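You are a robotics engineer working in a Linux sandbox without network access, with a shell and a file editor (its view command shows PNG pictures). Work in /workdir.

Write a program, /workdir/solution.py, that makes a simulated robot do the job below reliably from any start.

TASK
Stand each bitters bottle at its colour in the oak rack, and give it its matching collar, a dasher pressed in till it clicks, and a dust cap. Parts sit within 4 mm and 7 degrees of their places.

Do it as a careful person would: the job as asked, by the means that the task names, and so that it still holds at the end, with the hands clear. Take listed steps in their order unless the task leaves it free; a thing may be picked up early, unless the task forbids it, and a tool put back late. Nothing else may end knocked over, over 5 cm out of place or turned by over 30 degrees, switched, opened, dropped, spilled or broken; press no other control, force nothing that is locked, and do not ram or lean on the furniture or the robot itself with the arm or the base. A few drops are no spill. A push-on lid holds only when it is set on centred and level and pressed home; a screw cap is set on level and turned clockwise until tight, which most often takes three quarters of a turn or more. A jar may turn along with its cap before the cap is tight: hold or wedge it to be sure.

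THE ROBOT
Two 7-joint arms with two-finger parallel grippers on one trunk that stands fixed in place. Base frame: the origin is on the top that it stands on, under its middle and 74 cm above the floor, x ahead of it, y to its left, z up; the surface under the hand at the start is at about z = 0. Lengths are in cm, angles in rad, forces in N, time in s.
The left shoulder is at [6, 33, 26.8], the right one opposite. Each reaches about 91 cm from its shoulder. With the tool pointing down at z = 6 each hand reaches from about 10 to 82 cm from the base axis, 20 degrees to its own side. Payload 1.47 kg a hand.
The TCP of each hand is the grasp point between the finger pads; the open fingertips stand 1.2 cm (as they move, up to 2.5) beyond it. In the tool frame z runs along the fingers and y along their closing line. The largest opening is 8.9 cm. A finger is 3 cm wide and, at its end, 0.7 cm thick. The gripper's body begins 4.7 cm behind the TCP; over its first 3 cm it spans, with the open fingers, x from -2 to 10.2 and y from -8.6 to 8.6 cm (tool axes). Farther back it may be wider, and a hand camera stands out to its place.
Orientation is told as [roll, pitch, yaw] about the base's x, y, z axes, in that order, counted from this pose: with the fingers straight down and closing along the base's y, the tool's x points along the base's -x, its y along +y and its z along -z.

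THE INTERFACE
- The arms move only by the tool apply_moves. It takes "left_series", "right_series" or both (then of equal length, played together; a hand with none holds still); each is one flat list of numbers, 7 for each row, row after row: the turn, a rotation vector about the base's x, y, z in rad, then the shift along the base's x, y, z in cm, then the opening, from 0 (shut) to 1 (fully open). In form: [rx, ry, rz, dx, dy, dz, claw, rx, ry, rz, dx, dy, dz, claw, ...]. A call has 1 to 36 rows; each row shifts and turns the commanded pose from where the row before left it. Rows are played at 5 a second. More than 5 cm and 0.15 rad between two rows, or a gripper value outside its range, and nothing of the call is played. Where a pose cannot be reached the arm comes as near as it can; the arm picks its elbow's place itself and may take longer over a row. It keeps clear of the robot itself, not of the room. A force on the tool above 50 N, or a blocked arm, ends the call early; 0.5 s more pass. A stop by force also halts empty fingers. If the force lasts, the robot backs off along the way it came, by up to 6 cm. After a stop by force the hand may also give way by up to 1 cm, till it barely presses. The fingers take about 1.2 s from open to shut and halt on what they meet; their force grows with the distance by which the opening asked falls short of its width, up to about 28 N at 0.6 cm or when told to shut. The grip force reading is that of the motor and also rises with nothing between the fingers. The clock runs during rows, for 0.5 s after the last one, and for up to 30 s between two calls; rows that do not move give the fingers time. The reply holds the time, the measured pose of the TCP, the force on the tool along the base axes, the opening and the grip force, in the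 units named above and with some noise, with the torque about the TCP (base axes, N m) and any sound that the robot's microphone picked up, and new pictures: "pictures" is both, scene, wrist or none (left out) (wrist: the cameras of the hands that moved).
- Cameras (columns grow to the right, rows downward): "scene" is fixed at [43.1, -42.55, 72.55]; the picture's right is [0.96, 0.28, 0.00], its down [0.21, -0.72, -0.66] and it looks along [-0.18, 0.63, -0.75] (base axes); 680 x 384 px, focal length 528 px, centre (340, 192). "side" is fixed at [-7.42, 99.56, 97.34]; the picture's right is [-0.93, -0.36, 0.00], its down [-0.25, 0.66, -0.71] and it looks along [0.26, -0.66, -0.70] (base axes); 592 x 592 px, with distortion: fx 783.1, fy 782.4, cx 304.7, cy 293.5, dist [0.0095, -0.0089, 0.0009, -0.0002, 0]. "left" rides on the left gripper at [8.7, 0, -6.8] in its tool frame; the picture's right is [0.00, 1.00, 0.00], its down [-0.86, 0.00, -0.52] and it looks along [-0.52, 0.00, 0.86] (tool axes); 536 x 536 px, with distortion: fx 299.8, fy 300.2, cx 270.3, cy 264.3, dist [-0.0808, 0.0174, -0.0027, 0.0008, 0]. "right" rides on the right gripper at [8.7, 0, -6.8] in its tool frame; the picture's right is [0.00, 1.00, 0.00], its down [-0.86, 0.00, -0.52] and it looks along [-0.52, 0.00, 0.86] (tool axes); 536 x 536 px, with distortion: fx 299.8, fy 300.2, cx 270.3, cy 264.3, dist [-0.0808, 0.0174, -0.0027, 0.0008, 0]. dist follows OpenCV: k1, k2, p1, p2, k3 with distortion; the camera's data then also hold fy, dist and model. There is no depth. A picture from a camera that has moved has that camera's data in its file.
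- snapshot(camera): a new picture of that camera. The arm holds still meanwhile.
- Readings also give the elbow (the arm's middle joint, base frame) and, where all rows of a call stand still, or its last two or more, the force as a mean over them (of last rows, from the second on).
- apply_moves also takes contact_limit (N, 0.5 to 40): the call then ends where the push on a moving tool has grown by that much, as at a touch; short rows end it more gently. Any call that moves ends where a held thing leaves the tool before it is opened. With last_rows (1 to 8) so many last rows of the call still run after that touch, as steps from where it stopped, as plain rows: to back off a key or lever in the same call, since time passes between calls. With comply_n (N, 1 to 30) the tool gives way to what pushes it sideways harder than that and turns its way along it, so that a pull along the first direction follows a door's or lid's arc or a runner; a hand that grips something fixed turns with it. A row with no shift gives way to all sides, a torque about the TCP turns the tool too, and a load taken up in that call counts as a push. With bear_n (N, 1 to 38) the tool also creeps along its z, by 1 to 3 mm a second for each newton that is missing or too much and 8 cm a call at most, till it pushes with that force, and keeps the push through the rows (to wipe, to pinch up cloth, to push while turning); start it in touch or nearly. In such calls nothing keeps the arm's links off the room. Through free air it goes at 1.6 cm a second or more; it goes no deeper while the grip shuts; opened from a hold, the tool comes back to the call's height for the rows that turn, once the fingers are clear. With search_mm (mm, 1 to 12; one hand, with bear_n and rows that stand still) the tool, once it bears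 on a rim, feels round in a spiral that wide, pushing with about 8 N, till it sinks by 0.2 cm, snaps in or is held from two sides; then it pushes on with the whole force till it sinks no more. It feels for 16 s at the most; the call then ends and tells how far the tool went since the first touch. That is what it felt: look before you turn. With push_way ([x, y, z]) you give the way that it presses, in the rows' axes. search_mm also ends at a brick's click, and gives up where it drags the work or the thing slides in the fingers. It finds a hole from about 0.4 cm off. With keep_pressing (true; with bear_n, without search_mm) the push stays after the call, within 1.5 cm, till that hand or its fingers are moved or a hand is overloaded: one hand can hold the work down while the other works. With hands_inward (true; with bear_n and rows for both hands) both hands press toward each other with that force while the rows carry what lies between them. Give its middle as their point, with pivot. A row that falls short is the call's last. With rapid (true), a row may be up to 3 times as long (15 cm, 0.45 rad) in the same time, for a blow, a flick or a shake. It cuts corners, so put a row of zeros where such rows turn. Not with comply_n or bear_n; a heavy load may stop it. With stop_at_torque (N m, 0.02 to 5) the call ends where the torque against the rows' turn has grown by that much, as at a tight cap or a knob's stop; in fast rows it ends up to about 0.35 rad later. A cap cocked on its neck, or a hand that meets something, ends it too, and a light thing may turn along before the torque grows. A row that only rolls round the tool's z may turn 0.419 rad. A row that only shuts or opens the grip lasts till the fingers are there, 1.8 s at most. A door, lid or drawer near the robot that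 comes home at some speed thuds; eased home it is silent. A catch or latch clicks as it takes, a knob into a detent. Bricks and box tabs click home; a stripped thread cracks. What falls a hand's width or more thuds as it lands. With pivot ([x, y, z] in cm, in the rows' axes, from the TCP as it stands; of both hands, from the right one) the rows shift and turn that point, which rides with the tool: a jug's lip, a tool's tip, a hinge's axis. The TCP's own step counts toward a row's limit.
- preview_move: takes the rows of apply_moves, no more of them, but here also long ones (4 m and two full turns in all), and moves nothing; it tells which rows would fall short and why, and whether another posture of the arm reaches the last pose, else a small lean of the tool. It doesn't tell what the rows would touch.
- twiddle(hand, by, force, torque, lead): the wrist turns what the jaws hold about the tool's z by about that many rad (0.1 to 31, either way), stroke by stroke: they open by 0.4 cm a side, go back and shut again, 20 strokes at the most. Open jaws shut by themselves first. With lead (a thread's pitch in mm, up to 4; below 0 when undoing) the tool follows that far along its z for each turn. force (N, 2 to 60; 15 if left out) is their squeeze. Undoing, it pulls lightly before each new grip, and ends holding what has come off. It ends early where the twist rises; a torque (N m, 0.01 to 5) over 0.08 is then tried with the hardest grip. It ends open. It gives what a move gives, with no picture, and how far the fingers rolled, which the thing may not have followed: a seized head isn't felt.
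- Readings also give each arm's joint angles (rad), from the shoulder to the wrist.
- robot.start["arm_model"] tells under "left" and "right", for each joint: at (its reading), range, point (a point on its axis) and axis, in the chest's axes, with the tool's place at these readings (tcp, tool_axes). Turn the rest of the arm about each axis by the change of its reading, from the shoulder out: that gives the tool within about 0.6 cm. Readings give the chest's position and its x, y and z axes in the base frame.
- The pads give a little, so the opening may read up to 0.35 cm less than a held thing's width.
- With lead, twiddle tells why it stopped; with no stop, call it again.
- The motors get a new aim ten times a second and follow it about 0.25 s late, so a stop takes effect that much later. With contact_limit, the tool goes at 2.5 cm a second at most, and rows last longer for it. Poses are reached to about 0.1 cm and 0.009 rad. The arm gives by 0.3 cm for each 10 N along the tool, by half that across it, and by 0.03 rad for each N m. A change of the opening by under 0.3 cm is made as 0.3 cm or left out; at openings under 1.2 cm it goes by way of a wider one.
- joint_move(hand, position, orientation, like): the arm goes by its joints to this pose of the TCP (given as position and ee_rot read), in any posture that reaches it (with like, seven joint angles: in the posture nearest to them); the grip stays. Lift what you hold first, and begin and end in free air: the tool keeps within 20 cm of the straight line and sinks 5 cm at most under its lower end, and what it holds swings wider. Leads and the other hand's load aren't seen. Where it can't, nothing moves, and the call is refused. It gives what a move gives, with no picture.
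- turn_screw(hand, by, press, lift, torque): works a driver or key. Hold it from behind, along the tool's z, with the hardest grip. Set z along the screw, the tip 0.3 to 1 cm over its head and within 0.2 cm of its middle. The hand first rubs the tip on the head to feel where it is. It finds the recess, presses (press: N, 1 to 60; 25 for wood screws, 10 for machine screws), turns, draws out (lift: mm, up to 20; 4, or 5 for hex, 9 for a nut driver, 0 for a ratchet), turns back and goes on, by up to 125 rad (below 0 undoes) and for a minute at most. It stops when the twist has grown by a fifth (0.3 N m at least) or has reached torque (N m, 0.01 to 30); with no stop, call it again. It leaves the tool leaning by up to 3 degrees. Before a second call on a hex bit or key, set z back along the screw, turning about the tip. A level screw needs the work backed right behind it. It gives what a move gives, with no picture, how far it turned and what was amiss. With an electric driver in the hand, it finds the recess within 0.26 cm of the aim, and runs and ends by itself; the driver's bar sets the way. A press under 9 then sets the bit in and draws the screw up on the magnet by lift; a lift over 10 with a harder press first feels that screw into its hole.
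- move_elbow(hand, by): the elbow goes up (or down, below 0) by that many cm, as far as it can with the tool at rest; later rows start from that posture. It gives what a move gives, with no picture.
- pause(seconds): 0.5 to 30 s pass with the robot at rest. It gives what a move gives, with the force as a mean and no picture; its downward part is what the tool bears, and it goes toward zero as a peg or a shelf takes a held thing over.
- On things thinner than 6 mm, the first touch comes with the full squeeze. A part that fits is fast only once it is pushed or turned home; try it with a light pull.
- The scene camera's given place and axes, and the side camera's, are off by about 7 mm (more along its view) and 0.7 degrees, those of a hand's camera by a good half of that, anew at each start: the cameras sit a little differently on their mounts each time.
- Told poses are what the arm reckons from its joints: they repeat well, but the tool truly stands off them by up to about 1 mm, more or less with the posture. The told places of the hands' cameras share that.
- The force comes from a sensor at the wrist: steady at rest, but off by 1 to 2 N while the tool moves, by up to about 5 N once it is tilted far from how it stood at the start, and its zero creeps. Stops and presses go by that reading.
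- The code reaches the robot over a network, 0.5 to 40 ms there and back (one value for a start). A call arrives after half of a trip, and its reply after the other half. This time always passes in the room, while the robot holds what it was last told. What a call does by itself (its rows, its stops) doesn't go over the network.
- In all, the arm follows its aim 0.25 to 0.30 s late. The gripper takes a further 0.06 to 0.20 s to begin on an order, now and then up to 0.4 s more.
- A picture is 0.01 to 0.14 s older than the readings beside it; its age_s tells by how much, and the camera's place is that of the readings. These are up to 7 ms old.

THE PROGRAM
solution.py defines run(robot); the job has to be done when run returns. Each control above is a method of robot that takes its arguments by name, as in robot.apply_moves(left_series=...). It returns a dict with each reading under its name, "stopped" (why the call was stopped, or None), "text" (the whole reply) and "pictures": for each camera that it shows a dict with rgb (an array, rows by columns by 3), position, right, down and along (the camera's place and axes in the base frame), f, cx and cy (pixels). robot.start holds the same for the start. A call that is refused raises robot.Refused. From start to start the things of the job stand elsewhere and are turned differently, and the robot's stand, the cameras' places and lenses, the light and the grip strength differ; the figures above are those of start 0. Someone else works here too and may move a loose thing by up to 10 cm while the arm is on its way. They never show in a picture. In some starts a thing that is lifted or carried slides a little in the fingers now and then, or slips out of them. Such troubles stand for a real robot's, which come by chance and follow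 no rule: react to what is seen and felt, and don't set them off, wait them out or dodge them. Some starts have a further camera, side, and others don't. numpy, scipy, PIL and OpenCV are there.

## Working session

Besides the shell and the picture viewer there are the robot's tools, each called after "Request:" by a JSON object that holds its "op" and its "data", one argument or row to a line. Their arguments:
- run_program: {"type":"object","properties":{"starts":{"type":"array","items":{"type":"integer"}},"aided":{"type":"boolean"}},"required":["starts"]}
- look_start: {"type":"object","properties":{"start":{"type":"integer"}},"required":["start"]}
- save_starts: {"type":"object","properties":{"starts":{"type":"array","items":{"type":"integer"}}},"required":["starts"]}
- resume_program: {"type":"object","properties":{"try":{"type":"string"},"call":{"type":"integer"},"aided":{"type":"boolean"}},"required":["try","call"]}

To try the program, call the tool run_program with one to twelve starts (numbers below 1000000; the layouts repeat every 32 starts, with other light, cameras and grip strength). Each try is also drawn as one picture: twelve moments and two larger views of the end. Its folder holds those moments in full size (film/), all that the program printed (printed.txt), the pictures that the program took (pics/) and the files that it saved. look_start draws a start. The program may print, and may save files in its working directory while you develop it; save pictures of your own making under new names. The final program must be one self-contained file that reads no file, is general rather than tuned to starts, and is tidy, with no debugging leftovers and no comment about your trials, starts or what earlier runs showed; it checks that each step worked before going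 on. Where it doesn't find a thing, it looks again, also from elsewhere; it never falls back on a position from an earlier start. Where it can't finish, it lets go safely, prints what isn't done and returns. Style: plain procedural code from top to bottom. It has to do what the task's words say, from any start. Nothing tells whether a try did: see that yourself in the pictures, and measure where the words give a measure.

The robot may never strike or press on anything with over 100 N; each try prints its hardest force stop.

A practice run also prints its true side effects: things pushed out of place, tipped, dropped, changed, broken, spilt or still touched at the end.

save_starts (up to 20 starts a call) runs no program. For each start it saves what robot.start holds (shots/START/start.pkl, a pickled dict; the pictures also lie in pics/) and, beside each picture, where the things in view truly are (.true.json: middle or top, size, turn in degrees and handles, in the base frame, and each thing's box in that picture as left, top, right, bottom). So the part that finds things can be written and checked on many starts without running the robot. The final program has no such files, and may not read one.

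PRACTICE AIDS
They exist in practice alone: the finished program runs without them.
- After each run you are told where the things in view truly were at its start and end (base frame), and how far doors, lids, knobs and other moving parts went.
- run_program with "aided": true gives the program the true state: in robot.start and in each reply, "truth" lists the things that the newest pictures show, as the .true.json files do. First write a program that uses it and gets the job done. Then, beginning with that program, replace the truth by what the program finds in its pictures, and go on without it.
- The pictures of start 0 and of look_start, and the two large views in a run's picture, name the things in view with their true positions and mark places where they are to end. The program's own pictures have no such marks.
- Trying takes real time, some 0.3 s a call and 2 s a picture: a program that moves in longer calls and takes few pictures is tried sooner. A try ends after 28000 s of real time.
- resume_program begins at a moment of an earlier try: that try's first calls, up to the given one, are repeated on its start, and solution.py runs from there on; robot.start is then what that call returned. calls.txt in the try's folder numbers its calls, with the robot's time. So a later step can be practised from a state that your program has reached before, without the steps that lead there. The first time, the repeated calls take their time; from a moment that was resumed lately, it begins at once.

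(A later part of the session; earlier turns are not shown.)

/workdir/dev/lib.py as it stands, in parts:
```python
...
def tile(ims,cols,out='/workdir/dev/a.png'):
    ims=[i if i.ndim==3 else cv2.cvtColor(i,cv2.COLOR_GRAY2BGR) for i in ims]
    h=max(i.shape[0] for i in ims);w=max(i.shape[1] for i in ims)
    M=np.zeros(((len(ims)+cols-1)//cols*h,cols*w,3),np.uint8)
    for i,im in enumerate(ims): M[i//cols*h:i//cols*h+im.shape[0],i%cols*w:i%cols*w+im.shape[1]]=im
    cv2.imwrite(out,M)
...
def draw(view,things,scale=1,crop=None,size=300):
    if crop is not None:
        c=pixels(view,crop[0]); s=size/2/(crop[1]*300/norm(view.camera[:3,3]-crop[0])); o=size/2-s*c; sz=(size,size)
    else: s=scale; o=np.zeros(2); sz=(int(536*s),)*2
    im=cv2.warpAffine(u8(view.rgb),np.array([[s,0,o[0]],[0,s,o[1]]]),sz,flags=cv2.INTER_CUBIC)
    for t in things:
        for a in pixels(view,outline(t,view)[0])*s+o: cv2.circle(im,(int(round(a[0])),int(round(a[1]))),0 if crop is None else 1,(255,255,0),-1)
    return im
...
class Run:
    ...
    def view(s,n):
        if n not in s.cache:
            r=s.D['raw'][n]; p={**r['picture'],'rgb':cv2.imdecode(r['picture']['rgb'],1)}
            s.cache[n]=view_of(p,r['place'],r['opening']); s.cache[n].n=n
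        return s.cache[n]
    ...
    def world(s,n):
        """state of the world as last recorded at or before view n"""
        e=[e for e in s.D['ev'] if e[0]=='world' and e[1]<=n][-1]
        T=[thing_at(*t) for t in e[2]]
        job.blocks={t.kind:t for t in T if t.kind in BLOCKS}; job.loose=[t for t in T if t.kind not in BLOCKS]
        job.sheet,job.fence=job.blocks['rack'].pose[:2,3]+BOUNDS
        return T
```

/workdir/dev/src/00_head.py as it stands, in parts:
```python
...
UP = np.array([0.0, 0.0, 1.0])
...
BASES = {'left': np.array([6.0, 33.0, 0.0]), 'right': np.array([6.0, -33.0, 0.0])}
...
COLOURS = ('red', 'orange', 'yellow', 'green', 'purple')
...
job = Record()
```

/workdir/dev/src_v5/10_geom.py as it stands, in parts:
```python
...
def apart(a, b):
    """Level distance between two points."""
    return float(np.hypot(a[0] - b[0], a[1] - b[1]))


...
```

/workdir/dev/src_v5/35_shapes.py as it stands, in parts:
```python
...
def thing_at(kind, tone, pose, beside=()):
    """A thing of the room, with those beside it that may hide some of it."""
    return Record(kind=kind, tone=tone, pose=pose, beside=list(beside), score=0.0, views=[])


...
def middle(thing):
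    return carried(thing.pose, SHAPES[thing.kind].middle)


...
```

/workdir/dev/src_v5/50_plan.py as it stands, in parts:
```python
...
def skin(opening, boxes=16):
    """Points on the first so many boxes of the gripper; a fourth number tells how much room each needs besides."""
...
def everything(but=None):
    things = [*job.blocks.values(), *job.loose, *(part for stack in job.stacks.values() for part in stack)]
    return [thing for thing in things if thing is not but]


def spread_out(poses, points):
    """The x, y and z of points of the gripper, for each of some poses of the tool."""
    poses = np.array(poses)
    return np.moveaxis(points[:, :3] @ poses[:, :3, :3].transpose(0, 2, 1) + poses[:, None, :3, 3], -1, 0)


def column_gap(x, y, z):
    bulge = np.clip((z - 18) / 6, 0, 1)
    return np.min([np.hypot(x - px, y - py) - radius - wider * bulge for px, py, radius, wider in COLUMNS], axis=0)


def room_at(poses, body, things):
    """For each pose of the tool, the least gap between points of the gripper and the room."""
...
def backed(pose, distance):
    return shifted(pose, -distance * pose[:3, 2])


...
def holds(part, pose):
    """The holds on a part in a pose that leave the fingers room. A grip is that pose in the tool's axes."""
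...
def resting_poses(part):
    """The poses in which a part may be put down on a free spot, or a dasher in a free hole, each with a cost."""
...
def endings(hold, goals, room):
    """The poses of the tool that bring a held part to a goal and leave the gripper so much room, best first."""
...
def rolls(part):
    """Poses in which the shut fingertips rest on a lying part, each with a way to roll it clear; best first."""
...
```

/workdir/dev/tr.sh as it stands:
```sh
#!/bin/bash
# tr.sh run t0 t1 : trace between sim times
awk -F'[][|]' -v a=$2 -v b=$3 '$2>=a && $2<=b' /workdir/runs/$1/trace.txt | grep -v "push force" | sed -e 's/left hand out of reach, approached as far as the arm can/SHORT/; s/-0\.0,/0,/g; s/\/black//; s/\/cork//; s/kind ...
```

Request:
{"op": "run_program", "data": {
  "starts": [13,20,21,22,25,26,27,29,30,31],
  "aided": true
}}

```text
start 13: the program ran to its end; ended at 925 s after 536 calls; force stops 0; side effects: none; picture: runs/019_start13/film.png
truly, at the start (base frame, cm): oak bitters rack middle [43.9, 24.8, 1.7], turned 90.0 degrees; red bitters bottle middle [21.4, 8.2, 5.2], turned -100.0 degrees; red collar middle [34.5, 25.5, 2.5], turned -90.0 degrees; black dust cap middle [25.0, 41.6, 2.9], turned 68.0 degrees; orange bitters bottle middle [39.6, 0.0, 5.2], turned -107.0 degrees; orange collar middle [36.7, 48.8, 0.7], turned -95.0 degrees; black dust cap middle [21.8, 35.4, 2.9], turned -93.0 degrees; yellow bitters bottle middle [8.5, 10.6, 5.2], turned -155.0 degrees; yellow collar middle [34.5, 19.5, 2.5], turned -90.0 degrees; black dust cap middle [16.3, 29.4, 1.1], turned -166.0 degrees; green bitters bottle middle [15.6, -0.5, 5.2], turned 30.0 degrees; green collar middle [34.5, 31.5, 2.5],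 turned -90.0 degrees; black dust cap middle [25.4, 23.9, 2.9], turned 18.0 degrees; purple bitters bottle middle [35.8, 6.6, 5.2], turned -96.0 degrees; purple collar middle [34.5, 37.5, 2.5], turned -90.0 degrees; black dust cap middle [26.6, 17.5, 2.9], turned -18.0 degrees
truly, at the end (base frame, cm): oak bitters rack middle [43.9, 24.8, 1.7], turned 90.0 degrees; red bitters bottle middle [43.1, 11.6, 6.4], turned -71.0 degrees; red collar middle [43.2, 11.7, 9.9], turned -90.0 degrees; black dust cap middle [43.0, 38.0, 13.7], turned 53.0 degrees; orange bitters bottle middle [43.1, 18.2, 6.4], turned -78.0 degrees; orange collar middle [43.1, 18.2, 9.9], turned -140.0 degrees; black dust cap middle [43.2, 24.7, 13.7], turned -123.0 degrees; yellow bitters bottle middle [43.1, 24.7, 6.4], turned -141.0 degrees; yellow collar middle [43.1, 24.7, 9.9], turned -76.0 degrees; black dust cap middle [43.2, 11.6, 13.7], turned 180.0 degrees; green bitters bottle middle [42.9, 31.4, 6.4], turned 105.0 degrees; green collar middle [43.0, 31.4, 9.9], turned -90.0 degrees; black dust cap middle [43.1, 18.2, 13.7], turned 17.0 degrees; purple bitters bottle middle [43.0, 38.0, 6.4], turned -51.0 degrees; purple collar middle [43.0, 38.0, 9.9], turned -85.0 degrees; black dust cap middle [42.9, 31.4, 13.7], turned 28.0 degrees
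All five bottles are complete.

start 20: the program ran to its end; ended at 916 s after 531 calls; force stops 0; side effects: none; picture: runs/019_start20/film.png
truly, at the start (base frame, cm): oak bitters rack middle [45.5, 9.2, 1.7], turned -90.0 degrees; red bitters bottle middle [25.0, -1.8, 5.2], turned -122.0 degrees; red collar middle [34.5, 15.5, 2.5], turned -90.0 degrees; black dust cap middle [24.4, 40.2, 1.1], turned -52.0 degrees; orange bitters bottle middle [33.6, -9.3, 5.2], turned -13.0 degrees; orange collar middle [36.0, 34.3, 2.5], turned -34.0 degrees; black dust cap middle [14.1, 25.7, 1.1], turned -107.0 degrees; yellow bitters bottle middle [11.1, 9.2, 5.2], turned 134.0 degrees; yellow collar middle [34.5, 9.5, 2.5], turned -90.0 degrees; black dust cap middle [16.3, 18.3, 1.1], turned 56.0 degrees; green bitters bottle middle [12.3, -8.1, 5.2], turned -30.0 degrees; green collar middle [36.6, 22.2, 2.5], turned -71.0 degrees; black dust cap middle [22.7, 12.3, 2.9], turned 115.0 degrees; purple bitters bottle middle [33.8, 1.3, 5.2], turned -148.0 degrees; purple collar middle [34.5, 27.5, 2.5], turned -90.0 degrees; black dust cap middle [21.0, 5.5, 1.1], turned -17.0 degrees
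truly, at the end (base frame, cm): oak bitters rack middle [45.5, 9.2, 1.7], turned -90.0 degrees; red bitters bottle middle [46.5, 22.4, 6.4], turned -76.0 degrees; red collar middle [46.6, 22.4, 9.9], turned -74.0 degrees; black dust cap middle [46.5, 22.5, 13.7], turned -83.0 degrees; orange bitters bottle middle [46.5, 15.7, 6.4], turned 16.0 degrees; orange collar middle [46.5, 15.7, 9.9], turned -64.0 degrees; black dust cap middle [46.4, -4.2, 13.7], turned -167.0 degrees; yellow bitters bottle middle [46.5, 9.1, 6.4], turned 178.0 degrees; yellow collar middle [46.5, 9.1, 9.9], turned -79.0 degrees; black dust cap middle [46.5, 15.7, 13.7], turned 85.0 degrees; green bitters bottle middle [46.4, 2.6, 6.4], turned 15.0 degrees; green collar middle [46.5, 2.5, 9.9], turned -87.0 degrees; black dust cap middle [46.5, 9.1, 13.7], turned 145.0 degrees; purple bitters bottle middle [46.4, -4.1, 6.4], turned -148.0 degrees; purple collar middle [46.5, -4.1, 9.9], turned -120.0 degrees; black dust cap middle [46.4, 2.6, 13.7], turned 13.0 degrees
All five bottles are complete.

start 21: the program ran to its end; ended at 6517 s after 3512 calls; force stops 0; side effects: none; picture: runs/019_start21/film.png
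truly, at the start (base frame, cm): oak bitters rack middle [44.5, 13.0, 1.7], turned -90.0 degrees; red bitters bottle middle [25.4, -5.9, 5.2], turned -18.0 degrees; red collar middle [34.5, 15.5, 2.5], turned -90.0 degrees; black dust cap middle [19.5, 36.5, 1.1], turned -85.0 degrees; orange bitters bottle middle [34.7, -9.3, 5.2], turned 38.0 degrees; orange collar middle [39.8, 35.5, 0.7], turned -124.0 degrees; black dust cap middle [19.3, 29.7, 1.1], turned 79.0 degrees; yellow bitters bottle middle [20.6, 3.0, 5.2], turned -91.0 degrees; yellow collar middle [34.5, 9.5, 2.5], turned -90.0 degrees; black dust cap middle [16.4, 24.1, 1.1], turned 75.0 degrees; green bitters bottle middle [11.6, 6.7, 5.2], turned -64.0 degrees; green collar middle [34.5, 21.5, 2.5], turned -90.0 degrees; black dust cap middle [22.8, 13.4, 2.9], turned -156.0 degrees; purple bitters bottle middle [33.6, -1.3, 5.2], turned -87.0 degrees; purple collar middle [36.1, 27.5, 2.5], turned 13.0 degrees; black dust cap middle [23.5, 9.5, 2.9], turned -90.0 degrees
truly, at the end (base frame, cm): oak bitters rack middle [44.5, 13.0, 1.7], turned -90.0 degrees; red bitters bottle middle [45.5, 26.1, 6.4], turned 41.0 degrees; red collar middle [45.5, 26.2, 9.9], turned -62.0 degrees; black dust cap middle [45.5, 12.9, 13.7], turned -115.0 degrees; orange bitters bottle middle [45.5, 19.6, 6.4], turned 83.0 degrees; orange collar middle [45.5, 19.5, 9.9], turned -154.0 degrees; black dust cap middle [45.4, -0.3, 13.7], turned 80.0 degrees; yellow bitters bottle middle [45.5, 12.9, 6.4], turned -61.0 degrees; yellow collar middle [45.6, 12.9, 9.9], turned -75.0 degrees; black dust cap middle [14.5, 31.1, 0.9], turned 15.0 degrees; green bitters bottle middle [45.4, 6.4, 6.4], turned -63.0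 degrees; green collar middle [45.5, 6.3, 9.9], turned -104.0 degrees; black dust cap middle [45.5, 6.3, 13.7], turned -141.0 degrees; purple bitters bottle middle [45.4, -0.3, 6.4], turned -72.0 degrees; purple collar middle [45.5, -0.3, 9.9], turned -18.0 degrees; black dust cap middle [45.5, 19.5, 13.7], turned -60.0 degrees
Not done: the cap for red is not fitted.

start 22: the program ran to its end; ended at 1140 s after 646 calls; force stops 0; side effects: none; picture: runs/019_start22/film.png
truly, at the start (base frame, cm): oak bitters rack middle [43.9, 16.0, 1.7], turned -90.0 degrees; red bitters bottle middle [29.1, -2.8, 5.2], turned -91.0 degrees; red collar middle [34.5, 15.5, 2.5], turned -90.0 degrees; black dust cap middle [23.5, 33.5, 2.9], turned -90.0 degrees; orange bitters bottle middle [46.7, -8.2, 5.2], turned -117.0 degrees; orange collar middle [34.5, 33.5, 2.5], turned -90.0 degrees; black dust cap middle [17.5, 30.7, 1.1], turned -86.0 degrees; yellow bitters bottle middle [16.3, 7.6, 5.2], turned -96.0 degrees; yellow collar middle [30.9, 3.7, 0.7], turned 101.0 degrees; black dust cap middle [14.3, 22.8, 1.1], turned -21.0 degrees; green bitters bottle middle [27.5, -9.6, 5.2], turned 53.0 degrees; green collar middle [33.6, 20.9, 2.5], turned 67.0 degrees; black dust cap middle [14.2, 12.6, 1.1], turned 163.0 degrees; purple bitters bottle middle [35.8, -1.9, 5.2], turned -95.0 degrees; purple collar middle [34.5, 27.5, 2.5], turned -90.0 degrees; black dust cap middle [18.5, 2.7, 1.1], turned 28.0 degrees
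truly, at the end (base frame, cm): oak bitters rack middle [43.9, 16.0, 1.7], turned -90.0 degrees; red bitters bottle middle [44.7, 29.2, 6.4], turned -45.0 degrees; red collar middle [44.8, 29.2, 9.9], turned -60.0 degrees; black dust cap middle [44.7, 29.2, 13.7], turned -90.0 degrees; orange bitters bottle middle [44.8, 22.6, 6.4], turned -87.0 degrees; orange collar middle [44.9, 22.5, 9.9], turned -105.0 degrees; black dust cap middle [44.8, 22.5, 13.7], turned -102.0 degrees; yellow bitters bottle middle [44.9, 16.0, 6.4], turned -52.0 degrees; yellow collar middle [44.9, 16.0, 9.9], turned 136.0 degrees; black dust cap middle [44.9, 2.9, 13.7], turned -21.0 degrees; green bitters bottle middle [44.8, 9.4, 6.4], turned 83.0 degrees; green collar middle [44.9, 9.4, 9.9], turned 52.0 degrees; black dust cap middle [44.9, 16.0, 13.7], turned -153.0 degrees; purple bitters bottle middle [44.9, 2.9, 6.4], turned -78.0 degrees; purple collar middle [45.0, 2.8, 9.9], turned -121.0 degrees; black dust cap middle [44.8, 9.4, 13.7], turned 73.0 degrees
All five bottles are complete.

start 25: the program ran to its end; ended at 927 s after 553 calls; force stops 0; side effects: none; picture: runs/019_start25/film.png
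truly, at the start (base frame, cm): oak bitters rack middle [44.4, 13.6, 1.7], turned -89.0 degrees; red bitters bottle middle [29.6, -0.6, 5.2], turned -137.0 degrees; red collar middle [34.5, 15.5, 2.5], turned -90.0 degrees; black dust cap middle [22.2, 32.0, 2.9], turned -29.0 degrees; orange bitters bottle middle [35.4, -9.5, 5.2], turned 118.0 degrees; orange collar middle [39.3, 36.8, 0.7], turned -120.0 degrees; black dust cap middle [21.3, 28.4, 2.9], turned 134.0 degrees; yellow bitters bottle middle [27.4, -10.6, 5.2], turned -25.0 degrees; yellow collar middle [34.5, 9.5, 2.5], turned -90.0 degrees; black dust cap middle [19.0, 20.8, 1.1], turned 105.0 degrees; green bitters bottle middle [16.4, -10.1, 5.2], turned 49.0 degrees; green collar middle [35.8, 20.4, 2.5], turned 159.0 degrees; black dust cap middle [20.2, 12.5, 1.1], turned -153.0 degrees; purple bitters bottle middle [36.5, -0.8, 5.2], turned -90.0 degrees; purple collar middle [36.7, 30.5, 2.5], turned 97.0 degrees; black dust cap middle [23.5, 9.5, 2.9], turned -90.0 degrees
truly, at the end (base frame, cm): oak bitters rack middle [44.4, 13.6, 1.7], turned -89.0 degrees; red bitters bottle middle [45.2, 26.7, 6.4], turned -91.0 degrees; red collar middle [45.3, 26.7, 9.9], turned -59.0 degrees; black dust cap middle [45.4, 0.3, 13.7], turned -59.0 degrees; orange bitters bottle middle [45.3, 20.2, 6.4], turned 162.0 degrees; orange collar middle [45.4, 20.2, 9.9], turned -150.0 degrees; black dust cap middle [45.4, 6.9, 13.7], turned 104.0 degrees; yellow bitters bottle middle [45.3, 13.6, 6.4], turned 21.0 degrees; yellow collar middle [45.4, 13.5, 9.9], turned -76.0 degrees; black dust cap middle [45.3, 26.7, 13.7], turned 135.0 degrees; green bitters bottle middle [45.3, 6.9, 6.4], turned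 94.0 degrees; green collar middle [45.4, 6.9, 9.9], turned 143.0 degrees; black dust cap middle [45.3, 20.1, 13.7], turned -109.0 degrees; purple bitters bottle middle [45.4, 0.3, 6.4], turned -75.0 degrees; purple collar middle [45.4, 0.2, 9.9], turned 69.0 degrees; black dust cap middle [45.4, 13.6, 13.7], turned -60.0 degrees
All five bottles are complete.

start 26: the program ran to its end; ended at 970 s after 562 calls; force stops 0; side effects: none; picture: runs/019_start26/film.png
truly, at the start (base frame, cm): oak bitters rack middle [44.9, 12.8, 1.7], turned -89.0 degrees; red bitters bottle middle [29.5, -2.8, 5.2], turned -90.0 degrees; red collar middle [34.5, 15.5, 2.5], turned -90.0 degrees; black dust cap middle [20.1, 38.4, 1.1], turned 44.0 degrees; orange bitters bottle middle [34.6, -9.9, 5.2], turned 144.0 degrees; orange collar middle [34.6, 35.2, 2.5], turned 88.0 degrees; black dust cap middle [19.7, 30.2, 1.1], turned -87.0 degrees; yellow bitters bottle middle [21.9, 1.2, 5.2], turned -90.0 degrees; yellow collar middle [38.5, 9.9, 0.7], turned -26.0 degrees; black dust cap middle [14.0, 22.8, 1.1], turned 6.0 degrees; green bitters bottle middle [11.9, 0.0, 5.2], turned -10.0 degrees; green collar middle [33.7, 20.2, 2.5], turned -98.0 degrees; black dust cap middle [18.4, 15.1, 1.1], turned -163.0 degrees; purple bitters bottle middle [36.1, 2.5, 5.2], turned -101.0 degrees; purple collar middle [34.5, 27.5, 2.5], turned -90.0 degrees; black dust cap middle [17.9, 11.6, 1.1], turned -65.0 degrees
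truly, at the end (base frame, cm): oak bitters rack middle [44.9, 12.8, 1.7], turned -89.0 degrees; red bitters bottle middle [45.7, 26.1, 6.4], turned -45.0 degrees; red collar middle [45.7, 26.2, 9.9], turned -60.0 degrees; black dust cap middle [45.9, 19.4, 13.7], turned 58.0 degrees; orange bitters bottle middle [45.8, 19.4, 6.4], turned -171.0 degrees; orange collar middle [45.9, 19.4, 9.9], turned 59.0 degrees; black dust cap middle [45.9, 12.7, 13.7], turned -117.0 degrees; yellow bitters bottle middle [45.9, 12.8, 6.4], turned -60.0 degrees; yellow collar middle [46.0, 12.7, 9.9], turned 19.0 degrees; black dust cap middle [45.6, 26.1, 13.7], turned 13.0 degrees; green bitters bottle middle [46.0, 6.2, 6.4], turned 5.0 degrees; green collar middle [46.0, 6.2, 9.9], turned -112.0 degrees; black dust cap middle [46.0, -0.3, 13.7], turned -133.0 degrees; purple bitters bottle middle [46.0, -0.4, 6.4], turned -101.0 degrees; purple collar middle [46.1, -0.4, 9.9], turned -121.0 degrees; black dust cap middle [46.0, 6.3, 13.7], turned -35.0 degrees
All five bottles are complete.

start 27: the program ran to its end; ended at 901 s after 536 calls; force stops 0; side effects: none; picture: runs/019_start27/film.png
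truly, at the start (base frame, cm): oak bitters rack middle [40.7, 29.5, 1.7], turned -91.0 degrees; red bitters bottle middle [19.3, 12.7, 5.2], turned -95.0 degrees; red collar middle [31.4, 29.3, 2.5], turned -89.0 degrees; black dust cap middle [11.3, 47.0, 1.1], turned -81.0 degrees; orange bitters bottle middle [30.6, 8.3, 5.2], turned 77.0 degrees; orange collar middle [26.6, 53.7, 0.7], turned 173.0 degrees; black dust cap middle [9.9, 42.9, 1.1], turned -43.0 degrees; yellow bitters bottle middle [6.2, 9.3, 5.2], turned 141.0 degrees; yellow collar middle [31.4, 23.3, 2.5], turned -89.0 degrees; black dust cap middle [22.3, 31.3, 2.9], turned 2.0 degrees; green bitters bottle middle [17.8, 5.6, 5.2], turned 89.0 degrees; green collar middle [31.3, 35.3, 2.5], turned -89.0 degrees; black dust cap middle [21.9, 26.8, 2.9], turned 94.0 degrees; purple bitters bottle middle [28.8, 15.9, 5.2], turned -76.0 degrees; purple collar middle [31.0, 42.6, 2.5], turned -58.0 degrees; black dust cap middle [15.7, 19.4, 1.1], turned 148.0 degrees
truly, at the end (base frame, cm): oak bitters rack middle [40.7, 29.5, 1.7], turned -91.0 degrees; red bitters bottle middle [41.9, 42.7, 6.4], turned -20.0 degrees; red collar middle [41.9, 42.7, 9.9], turned -59.0 degrees; black dust cap middle [41.9, 36.2, 13.7], turned -111.0 degrees; orange bitters bottle middle [41.8, 36.2, 6.4], turned 122.0 degrees; orange collar middle [41.9, 36.1, 9.9], turned 128.0 degrees; black dust cap middle [41.8, 42.7, 13.7], turned -73.0 degrees; yellow bitters bottle middle [41.6, 29.4, 6.4], turned -129.0 degrees; yellow collar middle [41.7, 29.5, 9.9], turned -75.0 degrees; black dust cap middle [41.3, 16.2, 13.7], turned -88.0 degrees; green bitters bottle middle [41.5, 22.9, 6.4], turned 150.0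 degrees; green collar middle [41.5, 22.8, 9.9], turned -105.0 degrees; black dust cap middle [41.6, 29.4, 13.7], turned 110.0 degrees; purple bitters bottle middle [41.3, 16.2, 6.4], turned -62.0 degrees; purple collar middle [41.4, 16.2, 9.9], turned -103.0 degrees; black dust cap middle [41.6, 22.8, 13.7], turned -167.0 degrees
All five bottles are complete.

start 29: the program ran to its end; ended at 1124 s after 645 calls; force stops 0; side effects: none; picture: runs/019_start29/film.png
truly, at the start (base frame, cm): oak bitters rack middle [44.5, 23.0, 1.7], turned -90.0 degrees; red bitters bottle middle [32.3, 1.0, 5.2], turned -11.0 degrees; red collar middle [36.6, 24.7, 2.5], turned -32.0 degrees; black dust cap middle [16.2, 44.1, 1.1], turned 120.0 degrees; orange bitters bottle middle [29.2, 7.2, 5.2], turned -99.0 degrees; orange collar middle [38.8, 43.3, 0.7], turned 112.0 degrees; black dust cap middle [19.1, 40.3, 1.1], turned 154.0 degrees; yellow bitters bottle middle [15.6, 15.8, 5.2], turned 29.0 degrees; yellow collar middle [38.0, 18.7, 1.4], turned 92.0 degrees; black dust cap middle [16.5, 28.7, 1.1], turned 5.0 degrees; green bitters bottle middle [25.1, -0.2, 5.2], turned 29.0 degrees; green collar middle [34.5, 31.5, 2.5], turned -90.0 degrees; black dust cap middle [17.6, 23.8, 1.1], turned -95.0 degrees; purple bitters bottle middle [35.5, 8.0, 5.2], turned -3.0 degrees; purple collar middle [34.5, 37.5, 2.5], turned -90.0 degrees; black dust cap middle [25.1, 17.7, 2.9], turned -133.0 degrees
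truly, at the end (base frame, cm): oak bitters rack middle [44.5, 23.0, 1.7], turned -90.0 degrees; red bitters bottle middle [45.5, 36.3, 6.4], turned 49.0 degrees; red collar middle [45.5, 36.3, 9.9], turned -17.0 degrees; black dust cap middle [45.5, 36.3, 13.7], turned 106.0 degrees; orange bitters bottle middle [45.5, 29.6, 6.4], turned -54.0 degrees; orange collar middle [45.5, 29.7, 9.9], turned 96.0 degrees; black dust cap middle [45.5, 9.8, 13.7], turned 108.0 degrees; yellow bitters bottle middle [45.4, 23.0, 6.4], turned 59.0 degrees; yellow collar middle [45.4, 22.9, 9.9], turned -93.0 degrees; black dust cap middle [45.4, 23.0, 13.7], turned -10.0 degrees; green bitters bottle middle [45.5, 16.4, 6.4], turned 60.0 degrees; green collar middle [45.6, 16.3, 9.9], turned -105.0 degrees; black dust cap middle [45.5, 16.4, 13.7], turned -110.0 degrees; purple bitters bottle middle [45.5, 9.8, 6.4], turned 11.0 degrees; purple collar middle [45.5, 9.8, 9.9], turned -135.0 degrees; black dust cap middle [45.5, 29.6, 13.7], turned -104.0 degrees
All five bottles are complete.

start 30: the program ran to its end; ended at 964 s after 568 calls; force stops 0; side effects: none; picture: runs/019_start30/film.png
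truly, at the start (base frame, cm): oak bitters rack middle [45.9, 15.0, 1.7], turned -91.0 degrees; red bitters bottle middle [29.0, -10.4, 5.2], turned 98.0 degrees; red collar middle [33.8, 13.9, 2.5], turned -90.0 degrees; black dust cap middle [16.4, 36.0, 1.1], turned -5.0 degrees; orange bitters bottle middle [36.6, -9.3, 5.2], turned -66.0 degrees; orange collar middle [37.3, 36.3, 0.7], turned 179.0 degrees; black dust cap middle [16.6, 25.7, 1.1], turned 137.0 degrees; yellow bitters bottle middle [11.0, 11.5, 5.2], turned -174.0 degrees; yellow collar middle [33.0, 9.1, 2.5], turned -24.0 degrees; black dust cap middle [17.4, 21.0, 1.1], turned -18.0 degrees; green bitters bottle middle [16.1, -9.2, 5.2], turned -38.0 degrees; green collar middle [33.8, 19.9, 2.5], turned -90.0 degrees; black dust cap middle [14.9, 16.8, 1.1], turned 128.0 degrees; purple bitters bottle middle [30.3, 0.2, 5.2], turned -77.0 degrees; purple collar middle [32.9, 27.4, 2.5], turned -119.0 degrees; black dust cap middle [16.8, 11.4, 1.1], turned 178.0 degrees
truly, at the end (base frame, cm): oak bitters rack middle [45.9, 15.0, 1.7], turned -91.0 degrees; red bitters bottle middle [46.9, 28.1, 6.4], turned 157.0 degrees; red collar middle [47.0, 28.1, 9.9], turned -60.0 degrees; black dust cap middle [47.0, 28.1, 13.7], turned -49.0 degrees; orange bitters bottle middle [46.9, 21.5, 6.4], turned -22.0 degrees; orange collar middle [47.0, 21.5, 9.9], turned 163.0 degrees; black dust cap middle [47.0, 21.5, 13.7], turned 122.0 degrees; yellow bitters bottle middle [46.8, 14.9, 6.4], turned -114.0 degrees; yellow collar middle [46.9, 14.8, 9.9], turned -9.0 degrees; black dust cap middle [46.7, 1.8, 13.7], turned -78.0 degrees; green bitters bottle middle [46.7, 8.3, 6.4], turned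 10.0 degrees; green collar middle [46.8, 8.3, 9.9], turned -91.0 degrees; black dust cap middle [46.8, 14.9, 13.7], turned 159.0 degrees; purple bitters bottle middle [46.6, 1.8, 6.4], turned -63.0 degrees; purple collar middle [46.6, 1.8, 9.9], turned -149.0 degrees; black dust cap middle [46.6, 8.3, 13.7], turned -152.0 degrees
All five bottles are complete.

start 31: the program ran to its end; ended at 931 s after 534 calls; force stops 0; side effects: none; picture: runs/019_start31/film.png
truly, at the start (base frame, cm): oak bitters rack middle [46.3, 17.0, 1.7], turned -88.0 degrees; red bitters bottle middle [25.5, -7.6, 5.2], turned -26.0 degrees; red collar middle [34.5, 15.5, 2.5], turned -90.0 degrees; black dust cap middle [24.8, 31.0, 2.9], turned 16.0 degrees; orange bitters bottle middle [40.5, -4.7, 5.2], turned 87.0 degrees; orange collar middle [35.9, 32.3, 2.5], turned -67.0 degrees; black dust cap middle [20.2, 25.7, 1.1], turned 178.0 degrees; yellow bitters bottle middle [9.3, 6.2, 5.2], turned 84.0 degrees; yellow collar middle [36.2, 9.6, 2.5], turned 89.0 degrees; black dust cap middle [18.2, 20.1, 1.1], turned -150.0 degrees; green bitters bottle middle [11.0, -1.5, 5.2], turned -15.0 degrees; green collar middle [34.5, 21.5, 2.5], turned -90.0 degrees; black dust cap middle [16.4, 14.9, 1.1], turned -35.0 degrees; purple bitters bottle middle [33.3, -3.7, 5.2], turned -6.0 degrees; purple collar middle [34.5, 27.5, 2.5], turned -90.0 degrees; black dust cap middle [17.0, 6.9, 1.1], turned -99.0 degrees
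truly, at the end (base frame, cm): oak bitters rack middle [46.3, 17.0, 1.7], turned -88.0 degrees; red bitters bottle middle [46.8, 30.3, 6.4], turned 35.0 degrees; red collar middle [46.9, 30.3, 9.9], turned -60.0 degrees; black dust cap middle [47.1, 23.7, 13.7], turned 1.0 degrees; orange bitters bottle middle [47.0, 23.6, 6.4], turned 118.0 degrees; orange collar middle [47.1, 23.6, 9.9], turned -82.0 degrees; black dust cap middle [46.9, 30.2, 13.7], turned 179.0 degrees; yellow bitters bottle middle [47.3, 17.0, 6.4], turned 149.0 degrees; yellow collar middle [47.3, 17.0, 9.9], turned 105.0 degrees; black dust cap middle [47.7, 3.8, 13.7], turned -136.0 degrees; green bitters bottle middle [47.5, 10.5, 6.4], turned -15.0 degrees; green collar middle [47.6, 10.5, 9.9], turned -91.0 degrees; black dust cap middle [47.6, 10.5, 13.7], turned -6.0 degrees; purple bitters bottle middle [47.6, 3.8, 6.4], turned 9.0 degrees; purple collar middle [47.7, 3.8, 9.9], turned -120.0 degrees; black dust cap middle [47.4, 17.0, 13.7], turned -54.0 degrees
All five bottles are complete.
```

```bash
cd /workdir/dev; cp -r src src_v5; python3 an.py '019_start*' | grep -v "survey v" | cut -c1-170 | head -110
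```

```text
===== 019_start13
[242|128] seat rack/oak@[43.9,24.9,1.7]as0.31 d=[0.05,0.12,-0.01] r=[0,0,0.0]
[663|374] sits dasher@[43.0,18.3,12.4]as0.32 d=[0,0.03,0.07] r=[0,0,0.0]
[925|536] end 988 {'red': 4, 'orange': 4, 'yellow': 4, 'green': 4, 'purple': 4}

skipped 0 click N 20.7 elbow zmin 42.09 Fmax 25.1 views 79
===== 019_start20
[734|427] grip cap@[46.4,-4.1,19.1]as0.41 d=[0.14,0,0.24] r=[0,0,0.0]
[916|531] end 954 {'red': 4, 'orange': 4, 'yellow': 4, 'green': 4, 'purple': 4}

skipped 0 click N 12.1 elbow zmin 46.71 Fmax 27.4 views 76
===== 019_start21
[225|117] probe bottle number=1 height=-0.02 touched=True [-0.02]
[693|405] seat bottle/red@[45.4,26.1,6.4]as0.28 d=[0,0.04,0.01] r=[0,0,0.0]
[836|497]   ! ['stopped in row 7 (left hand): the held thing left the tool'] w 0.0
[842|499] pick v67-68 12s False cap@[16.4,24.2,1.1]as0.81 w3.1
[861|511] look_for v68-72 13s wanted {('cup', 'copper'): 1} cap@[14.6,31.1,0.91]a[0.25,-0.97,-0.0]s0.74
[861|511] try cap orange #1 cap@[23.5,9.5,2.9]as0.77
[909|543] plan hold=None
[912|566] loosen v78-78 10s None
[984|608] look_for v88-92 21s cap@[14.5,31.2,0.87]a[0.25,-0.97,-0.0]s0.80
[1008|620] look_for v92-96 18s cap@[14.5,31.2,0.87]a[0.25,-0.97,-0.0]s0.80
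[1105|668] look_for v108-112 19s wanted {('cap', 'black'): -1} cap@[14.5,31.2,0.88]a[0.23,-0.97,-0.04]s0.77 cap@[37.8,41.9,0.85]a[-0.34,-0.94,-0.02]s0.53
[1105|668] try cap red #1 cap@[37.8,41.9,0.85]a[-0.34,-0.94,-0.02]s0.53
[1133|678] examine v112-115 18s False cap@[37.4,42.0,0.82]a[0.32,0.95,0.04]s0.13
[1357|794] look_for v149-153 20s wanted {('cap', 'black'): -1} cap@[14.5,31.1,0.89]a[0.24,-0.97,-0.03]s0.78 cap@[36.4,-25.8,0.88]a[0.72,0.7,0.01]s0.45
[1357|794] try cap red #2 cap@[36.4,-25.8,0.88]a[0.72,0.7,0.01]s0.45
[1357|794] examine v153-153 0s False cap@[36.4,-25.8,0.88]a[0.72,0.7,0.01]s0.45
[1932|1089] examine v244-247 13s False cap@[17.9,54.4,1.1]as0.28
[2650|1472] try cap red #8 cap@[40.2,-25.6,1.1]as0.48
[2650|1472] examine v370-370 0s False cap@[40.2,-25.6,1.1]as0.48
[3094|1703] sits cap@[45.3,26.1,13.6]as0.00 d=[-0.03,-0.02,-0.01] r=[0,0,0.0]
[3101|1708] plan hold=None
[3103|1730] loosen v443-443 10s None
[3143|1760] try cap red #1 cap@[37.6,-25.4,1.1]as0.49
[4089|2246] sits cap@[45.3,26.1,13.6]as0.03 d=[0,0.01,-0.08] r=[0,0,0.0]
[6517|3512] end 5209 {'red': 3, 'orange': 4, 'yellow': 4, 'green': 4, 'purple': 4}

skipped 188 click N 19.5 elbow zmin 25.38 Fmax 29.4 views 1001
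===== 019_start22
[230|122]   ! ['stopped in row 5 (left hand): the held thing left the tool'] w 0.0
[235|124] pick v22-23 9s False bottle/red@[29.1,-2.7,5.2]as0.59 w3.4
[259|136] look_for v23-27 15s wanted {('cup', 'copper'): 1} collar/orange@[34.5,33.5,2.5]as0.51 dasher@[27.0,37.5,1.5]a[-0.28,-0.77,0.58]s0.40
[259|136] try bottle red #1 bottle/red@[29.1,-2.7,5.2]as0.67
[437|228]   ! ['stopped in row 6 (left hand): the held thing left the tool'] w 0.0
[442|230] pick v42-43 11s False collar/yellow@[30.9,3.7,0.65]as0.82 w4.3
[466|242] look_for v43-47 16s wanted {('cup', 'copper'): 1} dasher@[27.0,37.5,1.5]a[-0.27,-0.77,0.58]s0.52
[466|242] try collar yellow #1 collar/yellow@[31.0,3.6,0.65]as0.81
[643|349] pick v59-60 11s False dasher@[28.9,27.5,2.5]as0.57 w4.0
[666|361] look_for v60-64 15s wanted {('cup', 'copper'): 1} dasher@[27.0,37.5,1.5]a[-0.26,-0.79,0.56]s0.43
[666|361] try dasher green #1 dasher@[29.0,15.5,2.5]as0.63
[809|465] plan hold=None
[844|480] put_down v74-74 12s [30.6,-3.4,1.3]
[844|480] loosen v73-74 25s [30.6,-3.4,1.3]
[868|492] try dasher red #1 dasher@[29.5,-3.4,1.3]a[-0.7,-0.71,-0.0]s0.50
[937|524] sits dasher@[44.6,29.2,12.4]as0.30 d=[-0.02,0.01,0.1] r=[0,0,0.0]
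[1140|646] end 1161 {'red': 4, 'orange': 4, 'yellow': 4, 'green': 4, 'purple': 4}

skipped 2 click N 18.9 elbow zmin 44.18 Fmax 29.6 views 102
===== 019_start25
[276|141] last collar/purple@[36.2,30.6,2.5]as0.13 d=[-0.4,0,0.0] r=[0,0,0.0]
[276|141] pick v25-26 4s False collar/purple@[36.6,30.6,2.5]as0.77 w4.3
[298|153] look_for v26-30 14s wanted {('cup', 'copper'): 1} cap@[19.0,20.9,1.1]as0.59
[298|153] try collar purple #1 collar/purple@[33.8,31.5,2.5]as0.77
[927|553] end 992 {'red': 4, 'orange': 4, 'yellow': 4, 'green': 4, 'purple': 4}

skipped 0 click N 19.5 elbow zmin 47.39 Fmax 24.0 views 81
===== 019_start26
[723|415] grip dasher@[45.7,26.2,17.3]as0.73 d=[-0.21,0,0.1] r=[0,0,-0.0]
[723|415] seat bottle/red@[45.6,26.1,6.4]as0.31 d=[-0.06,0.03,-0.0] r=[0,0,0.0]
[910|531] grip cap@[45.6,26.1,18.4]as0.37 d=[0.47,0,0.8] r=[0,0,0.0]
[918|535] probe cap number=0 height=-0.71 touched=False []
[928|540] probe cap number=1 height=-0.78 touched=False [-0.78]
[937|545] probe cap number=2 height=-0.72 touched=False [-0.72]
[970|562] end 1044 {'red': 4, 'orange': 4, 'yellow': 4, 'green': 4, 'purple': 4}

skipped 0 click N 19.1 elbow zmin 46.72 Fmax 26.8 views 76
===== 019_start27
[112|59] probe bottle number=2 height=-0.01 touched=True [2.1, -0.01]
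[901|536] end 974 {'red': 4, 'orange': 4, 'yellow': 4, 'green': 4, 'purple': 4}

skipped 0 click N 26.6 elbow zmin 46.81 Fmax 30.7 views 73
===== 019_start29
[770|445] seat bottle/red@[45.3,36.2,6.4]as0.07 d=[-0.05,0,-0.0] r=[0,0,0.0]
[777|451] carry v70-70 6s False z[0,0,-1.0] x[0.82,-0.57,-0.0]
[796|457] put_down v70-70 21s [30.0,7.6,1.0]
[837|488] try dasher red #1 dasher@[30.7,6.6,1.4]a[0.09,-0.83,0.55]s0.46
[1124|645] end 1149 {'red': 4, 'orange': 4, 'yellow': 4, 'green': 4, 'purple': 4}

skipped 0 click N 25.9 elbow zmin 45.1 Fmax 29.1 views 104
===== 019_start30
[123|64]   ! ['stopped in row 5 (left hand): the held thing left the tool'] w 0.0
[127|66] pick v13-14 10s False bottle/green@[16.1,-9.3,5.2]as0.73 w3.4
[149|78] look_for v14-18 16s wanted {('cup', 'copper'): 1} collar/orange@[37.3,36.5,0.65]as0.37 dasher@[31.1,38.3,1.4]a[-0.82,0.06,0.56]s0.40
[149|78] try bottle green #1 bottle/green@[16.1,-9.2,5.2]as0.69
[182|94] probe bottle number=0 height=0.26 touched=True []
[964|568] end 1014 {'red': 4, 'orange': 4, 'yellow': 4, 'green': 4, 'purple': 4}

skipped 0 click N 22.4 elbow zmin 46.21 Fmax 28.7 views 84
===== 019_start31
[268|137] probe bottle number=1 height=-0.06 touched=True [-0.06]
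[563|305] grip dasher@[47.5,10.4,17.2]as0.58 d=[0.01,0,0.26] r=[0,0,-0.0]
[717|407] sits dasher@[46.9,30.3,12.5]as0.27 d=[0.04,0.01,0.16] r=[0,0,0.0]
[931|534] end 980 {'red': 4, 'orange': 4, 'yellow': 4, 'green': 4, 'purple': 4}

skipped 0 click N 19.0 elbow zmin 48.5 Fmax 25.3 views 76
```

```bash
cd /workdir/dev; ./tr.sh 019_start21 815 915 200 | grep -v "carry\|grip\|seat\|sits\|probe"; sed -n '/^\[909|5/,/^\[912|566/p' ../runs/019_start21/trace.txt | cut -c1-220 | sort -k3 | awk '{$1=""; print}' | sed 's/[0-9.]\+/N/g' | sort | uniq -c; echo; ./tr.sh 019_start26 895 970 200; echo;  ./tr.sh 019_start29 750 800 200; echo; ./tr.sh 019_start22 628 645 200
```

```text
[821|486] try cap orange attempt=0 cap@[16.4,24.1,1.1]as0.81
[821|486] examine views67-67 0s True cap@[16.4,24.1,1.1]as0.81
[829|491] last target=cap@[16.4,24.1,1.1]as0.80 d=[0.0,0.0,0.0] r=[0.0,0.0,0.0]
[836|497]   ! apply_moves ['stopped in row 7 (left hand): the held thing left the tool; the commanded pose is now the measured one'] w 0.0
[842|499] pick views67-68 12s False cap@[16.36,24.17,1.1]as0.81 w3.08
[861|511] look_for views68-72 13s wanted {('cup', 'copper'): 1} odd: cap@[14.56,31.12,0.91]a[0.25,-0.97,-0.0]s0.74
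[861|511] try cap orange attempt=1 cap@[23.47,9.48,2.9]as0.77
[861|511] examine views72-72 0s True cap@[23.47,9.48,2.9]as0.77
[871|516] last target=cap@[23.47,9.58,2.9]as0.80 d=[0.0,0.1,0.0] r=[0.0,0.0,0.0]
[880|522] pick views72-73 11s True cap@[23.5,9.52,2.9]as0.77 w1.68
[896|532] try cap red attempt=0 cap@[14.56,31.12,0.91]a[0.25,-0.97,-0.0]s0.74
[900|536]   preview ["row 6 (row 6: the arm would meet the robot's body; short by 0.7 cm and 0.0 rad; no clear posture reaches the last pose from here; it does with the t
[909|542] examine views75-78 10s True cap@[14.56,31.14,0.89]a[0.26,-0.97,0.01]s0.76
[909|542] way votes=2.00
[909|543]   preview ["row 12 (row 12: the arm would meet the robot's body; short by 3.4 cm and 0.0 rad; no clear posture reaches the last pose from here)"]
[909|543] plan None
[909|544]   preview ["row 12 (row 12: the arm would meet the robot's body; short by 3.4 cm and 0.0 rad; no clear posture reaches the last pose from here)"]
[912|546]   preview ["row 7, 8 (row 7: the arm would meet the robot's body; short by 0.9 cm and 0.0 rad; another posture of the arm reaches the last pose)"]
   (22 previews failed)
[912|566] loosen views78-78 10s None
      1  examine viewsN-N Ns True cap/black@[N,N,N]a[N,-N,N]sN
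      1  plan hold=None
     17  preview ["row N (row N: the arm would meet the robot's body; short by N cm and N rad; another posture of the arm reaches the last pose)"]
      2  preview ["row N (row N: the arm would meet the robot's body; short by N cm and N rad; no clear posture reaches the last pose from here)"]
      4  preview ["row N, N (row N: the arm would meet the robot's body; short by N cm and N rad; another posture of the arm reaches the last pose)"]
      1  way votes=N

[895|522] last target=cap@[14.03,22.8,1.1]as0.76 d=[0.0,0.0,0.0] r=[0.0,0.0,0.0]
[906|528] pick views70-71 11s True cap@[14.04,22.79,1.1]as0.78 w1.68
[909|530] carry views71-71 4s True z[-0.43,0.25,-0.87] x[0.75,-0.43,-0.5]
[910|531] grip held=cap@[45.6,26.15,18.43]as0.37 d=[0.47,0.0,0.8] r=[0,0.0,0.0]
[910|531] seat target=dasher@[45.72,26.12,12.3]as0.60 d=[0.07,0.02,-0.03] r=[0,0.0,0.0]
[918|535] probe cap number=0 height=-0.71 touched=False
[928|540] probe cap number=1 height=-0.78 touched=False
[937|545] probe cap number=2 height=-0.72 touched=False
[943|548] probe cap number=3 height=0.71 touched=True
[947|551] sits target=cap@[45.63,26.13,13.67]as0.68 d=[-0.02,0.03,0.02] r=[0.0,0.0,0.0]
[966|560] sits target=cap@[45.65,26.13,13.68]as0.56 d=[0.0,0.03,0.03] r=[0.0,0,0.0]
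[966|560] sits target=cap@[45.9,19.47,13.67]as0.71 d=[0.17,0.0,0.02] r=[0.0,0.0,0.0]
[966|560] sits target=cap@[45.96,12.81,13.69]as0.71 d=[0.12,-0.02,0.04] r=[0,0,0.0]
[966|560] sits target=cap@[46.02,6.29,13.7]as0.60 d=[0.06,0.06,0.05] r=[0,0.0,0.0]
[966|560] sits target=cap@[46.07,-0.36,13.66]as0.70 d=[0.07,-0.02,0.01] r=[0,0.0,0.0]
[966|560] inspect views73-76 12s wanted {('cup', 'copper'): 2} odd: 
[970|562] end 1044 {'red': 4, 'orange': 4, 'yellow': 4, 'green': 4, 'purple': 4}

[754|436] last target=dasher@[27.28,49.75,1.5]a[0.83,-0.06,0.56]s0.61 d=[0.0,0.0,0.0] r=[0.0,0.0,0.0]
[764|442] pick views68-69 11s True dasher@[27.27,49.75,1.5]a[0.83,-0.05,0.56]s0.62 w2.6
[769|444] carry views69-69 5s True z[0.61,-0.36,-0.71] x[0.61,-0.36,0.71]
[770|445] grip held=dasher@[45.37,36.16,17.18]as0.58 d=[-0.19,0,0.18] r=[0,0.0,-0.0]
[770|445] seat target=bottle/red@[45.29,36.21,6.4]as0.07 d=[-0.05,0,-0.0] r=[0.0,0,0.0]
[774|448]   jm [ 0.5 -0.6  0.1  2.4  0.   1.4 -0.1]
[776|451]   jm [ 0.6 -0.6  0.   2.4  0.   1.4 -0. ]
[777|451] carry views70-70 6s False z[0,0.0,-1.0] x[0.82,-0.57,-0.0]
[781|453] carry views70-70 4s True z[0,0.0,-1.0] x[0,-1.0,0.0]
[796|457] put_down views70-70 21s [30.02,7.59,1.02]

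[632|343] last target=dasher@[28.88,27.47,2.53]as0.53 d=[-0.1,0.0,0.0] r=[0.0,0.0,0.0]
[638|347]   ! apply_moves ['stopped in row 8 (left hand): the held thing left the tool; the commanded pose is now the measured one'] w 0.0
[643|349] pick views59-60 11s False dasher@[28.94,27.5,2.53]as0.57 w4.01
```

```bash
cd /workdir/dev; cat > t33.py <<'E'
exec(open('/workdir/dev/lib.py').read())
ims=[]
for name,t0,tag,size in (('019_start26',910,'grip',4),('019_start26',910,'seat',6),('019_start29',770,'seat',9),('019_start29',770,'grip',5),('019_start21',693,'seat',9),('019_start20',734,'grip',4)):
    R=Run(name)
    for e in R.D['ev']:
        if e[0]==tag and abs(R.D['raw'][e[1]]['t']-t0)<2:
            _,n,kind,tone,pose,was,beside=e; v=R.view(n); t=thing_at(kind,tone,pose,[thing_at(*b) for b in beside])
            print(name,n,v.tool[:3,2].round(2),v.tool[:3,0].round(2))
            ims.append(draw(v,[t],crop=(middle(t)+(4*UP if kind=='bottle' else 0),size),size=400))
tile(ims,3)
E
python3 t33.py
```

```text
019_start26 71 [-0.43  0.25 -0.87] [ 0.75 -0.44 -0.5 ]
019_start26 71 [-0.43  0.25 -0.87] [ 0.75 -0.44 -0.5 ]
019_start29 69 [ 0.61 -0.36 -0.71] [ 0.61 -0.36  0.71]
019_start29 69 [ 0.61 -0.36 -0.71] [ 0.61 -0.36  0.71]
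019_start21 56 [-0.27  0.66 -0.7 ] [ 0.27 -0.65 -0.71]
019_start20 56 [ 0.12  0.48 -0.87] [-0.22 -0.84 -0.49]
```

View /workdir/dev/a.png

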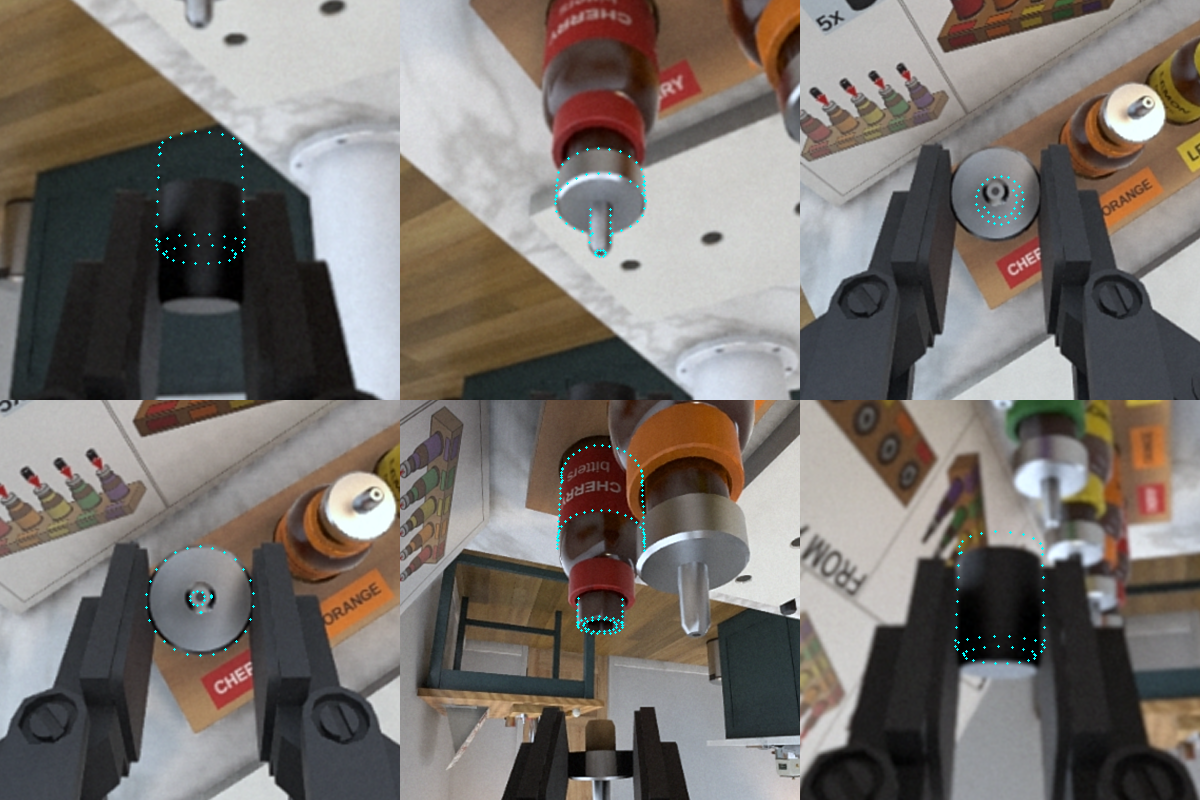

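```bash
cd /workdir/dev; cat > t34.py <<'E'
exec(open('/workdir/dev/lib.py').read())
R=Run('019_start21'); T=R.world(72); job.loose=[t for t in job.loose if t.kind in('cap','cup') and t.pose[2,3]<5]
job.holes={c:i for i,c in enumerate(COLOURS)}
p=min(job.loose,key=lambda t:apart(middle(t),(6,33))); print(middle(p),p.pose[:3,2],job.blocks['board'].pose[:3,3])
for hand in BASES:
    job.hand,job.base=hand,BASES[hand]
    H=sorted(holds(p,p.pose),key=lambda h:h.cost); seen=set(); print(hand,len(H))
    for h in H:
        if h.stance in seen: continue
        seen.add(h.stance); ap=[backed(h.tool,d) for d in (4,2.5,1,0)]
        print(' ',round(h.cost,2),h.size,h.tool[:3,2],h.tool[:3,0],h.grip[:3,3],len(endings(h,resting_poses(p),.1)),room_at(ap,skin(h.opening),everything(but=p)).min().round(2),column_gap(*spread_out([h.tool],skin(3.,14))).min().round(2))
    print(' rolls',len(rolls(p)))
E
python3 t34.py; grep -n "^\[9\(09\|12\)|5\(43\|44\|46\|47\)" ../runs/019_start21/trace.txt | cut -c1-200; sed -n '540,546p' ../runs/019_start21/calls.txt | cut -c1-150
```

```text
[14.564 31.121  0.91 ] [ 0.254 -0.967 -0.005] [28.996 21.493  0.   ]
left 34
  4.63 1.7 [-0.22   0.84  -0.496] [-0.126  0.48   0.868] [0.    0.    3.672] 12 0.21 0.9
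  4.95 1.7 [-0.18   0.687 -0.704] [-0.179  0.681  0.71 ] [ 0.29 -0.    3.45] 2 0.33 0.69
  6.2 1.7 [-0.22   0.84  -0.496] [ 0.126 -0.48  -0.868] [-0.     0.     3.672] 20 -4.28 0.9
  7.02 2.2 [-0.838 -0.217 -0.5  ] [ 0.483  0.131 -0.866] [ 1.05  -1.1    2.106] 15 -4.1 0.95
  7.47 2.2 [-0.838 -0.217 -0.5  ] [-0.483 -0.131  0.866] [-1.05   1.1    2.106] 15 -0.71 0.95
 rolls 21
right 30
  4.28 1.7 [-0.22   0.84  -0.496] [-0.126  0.48   0.868] [0.    0.    3.672] 10 0.21 0.9
  4.66 1.7 [-0.18   0.687 -0.704] [-0.179  0.681  0.71 ] [ 0.29 -0.    3.45] 4 0.33 0.69
  6.44 1.7 [-0.22   0.84  -0.496] [ 0.126 -0.48  -0.868] [-0.     0.     3.672] 19 -4.28 0.9
 rolls 11
262:[909|543]   preview ["row 12 (row 12: the arm would meet the robot's body; short by 3.4 cm and 0.0 rad; no clear posture reaches the last pose from here)"]
263:[909|543] plan hold=None
264:[909|544]   preview ["row 12 (row 12: the arm would meet the robot's body; short by 3.4 cm and 0.0 rad; no clear posture reaches the last pose from here)"]
265:[912|546]   preview ["row 7, 8 (row 7: the arm would meet the robot's body; short by 0.9 cm and 0.0 rad; another posture of the arm reaches the last pose)"]
266:[912|547]   preview ["row 8 (row 8: the arm would meet the robot's body; short by 0.8 cm and 0.0 rad; another posture of the arm reaches the last pose)"]
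540 904.6 s preview_move
541 908.0 s apply_moves
542 908.7 s apply_moves
543 909.4 s preview_move
544 910.1 s preview_move
545 911.9 s apply_moves
546 912.0 s preview_move
```

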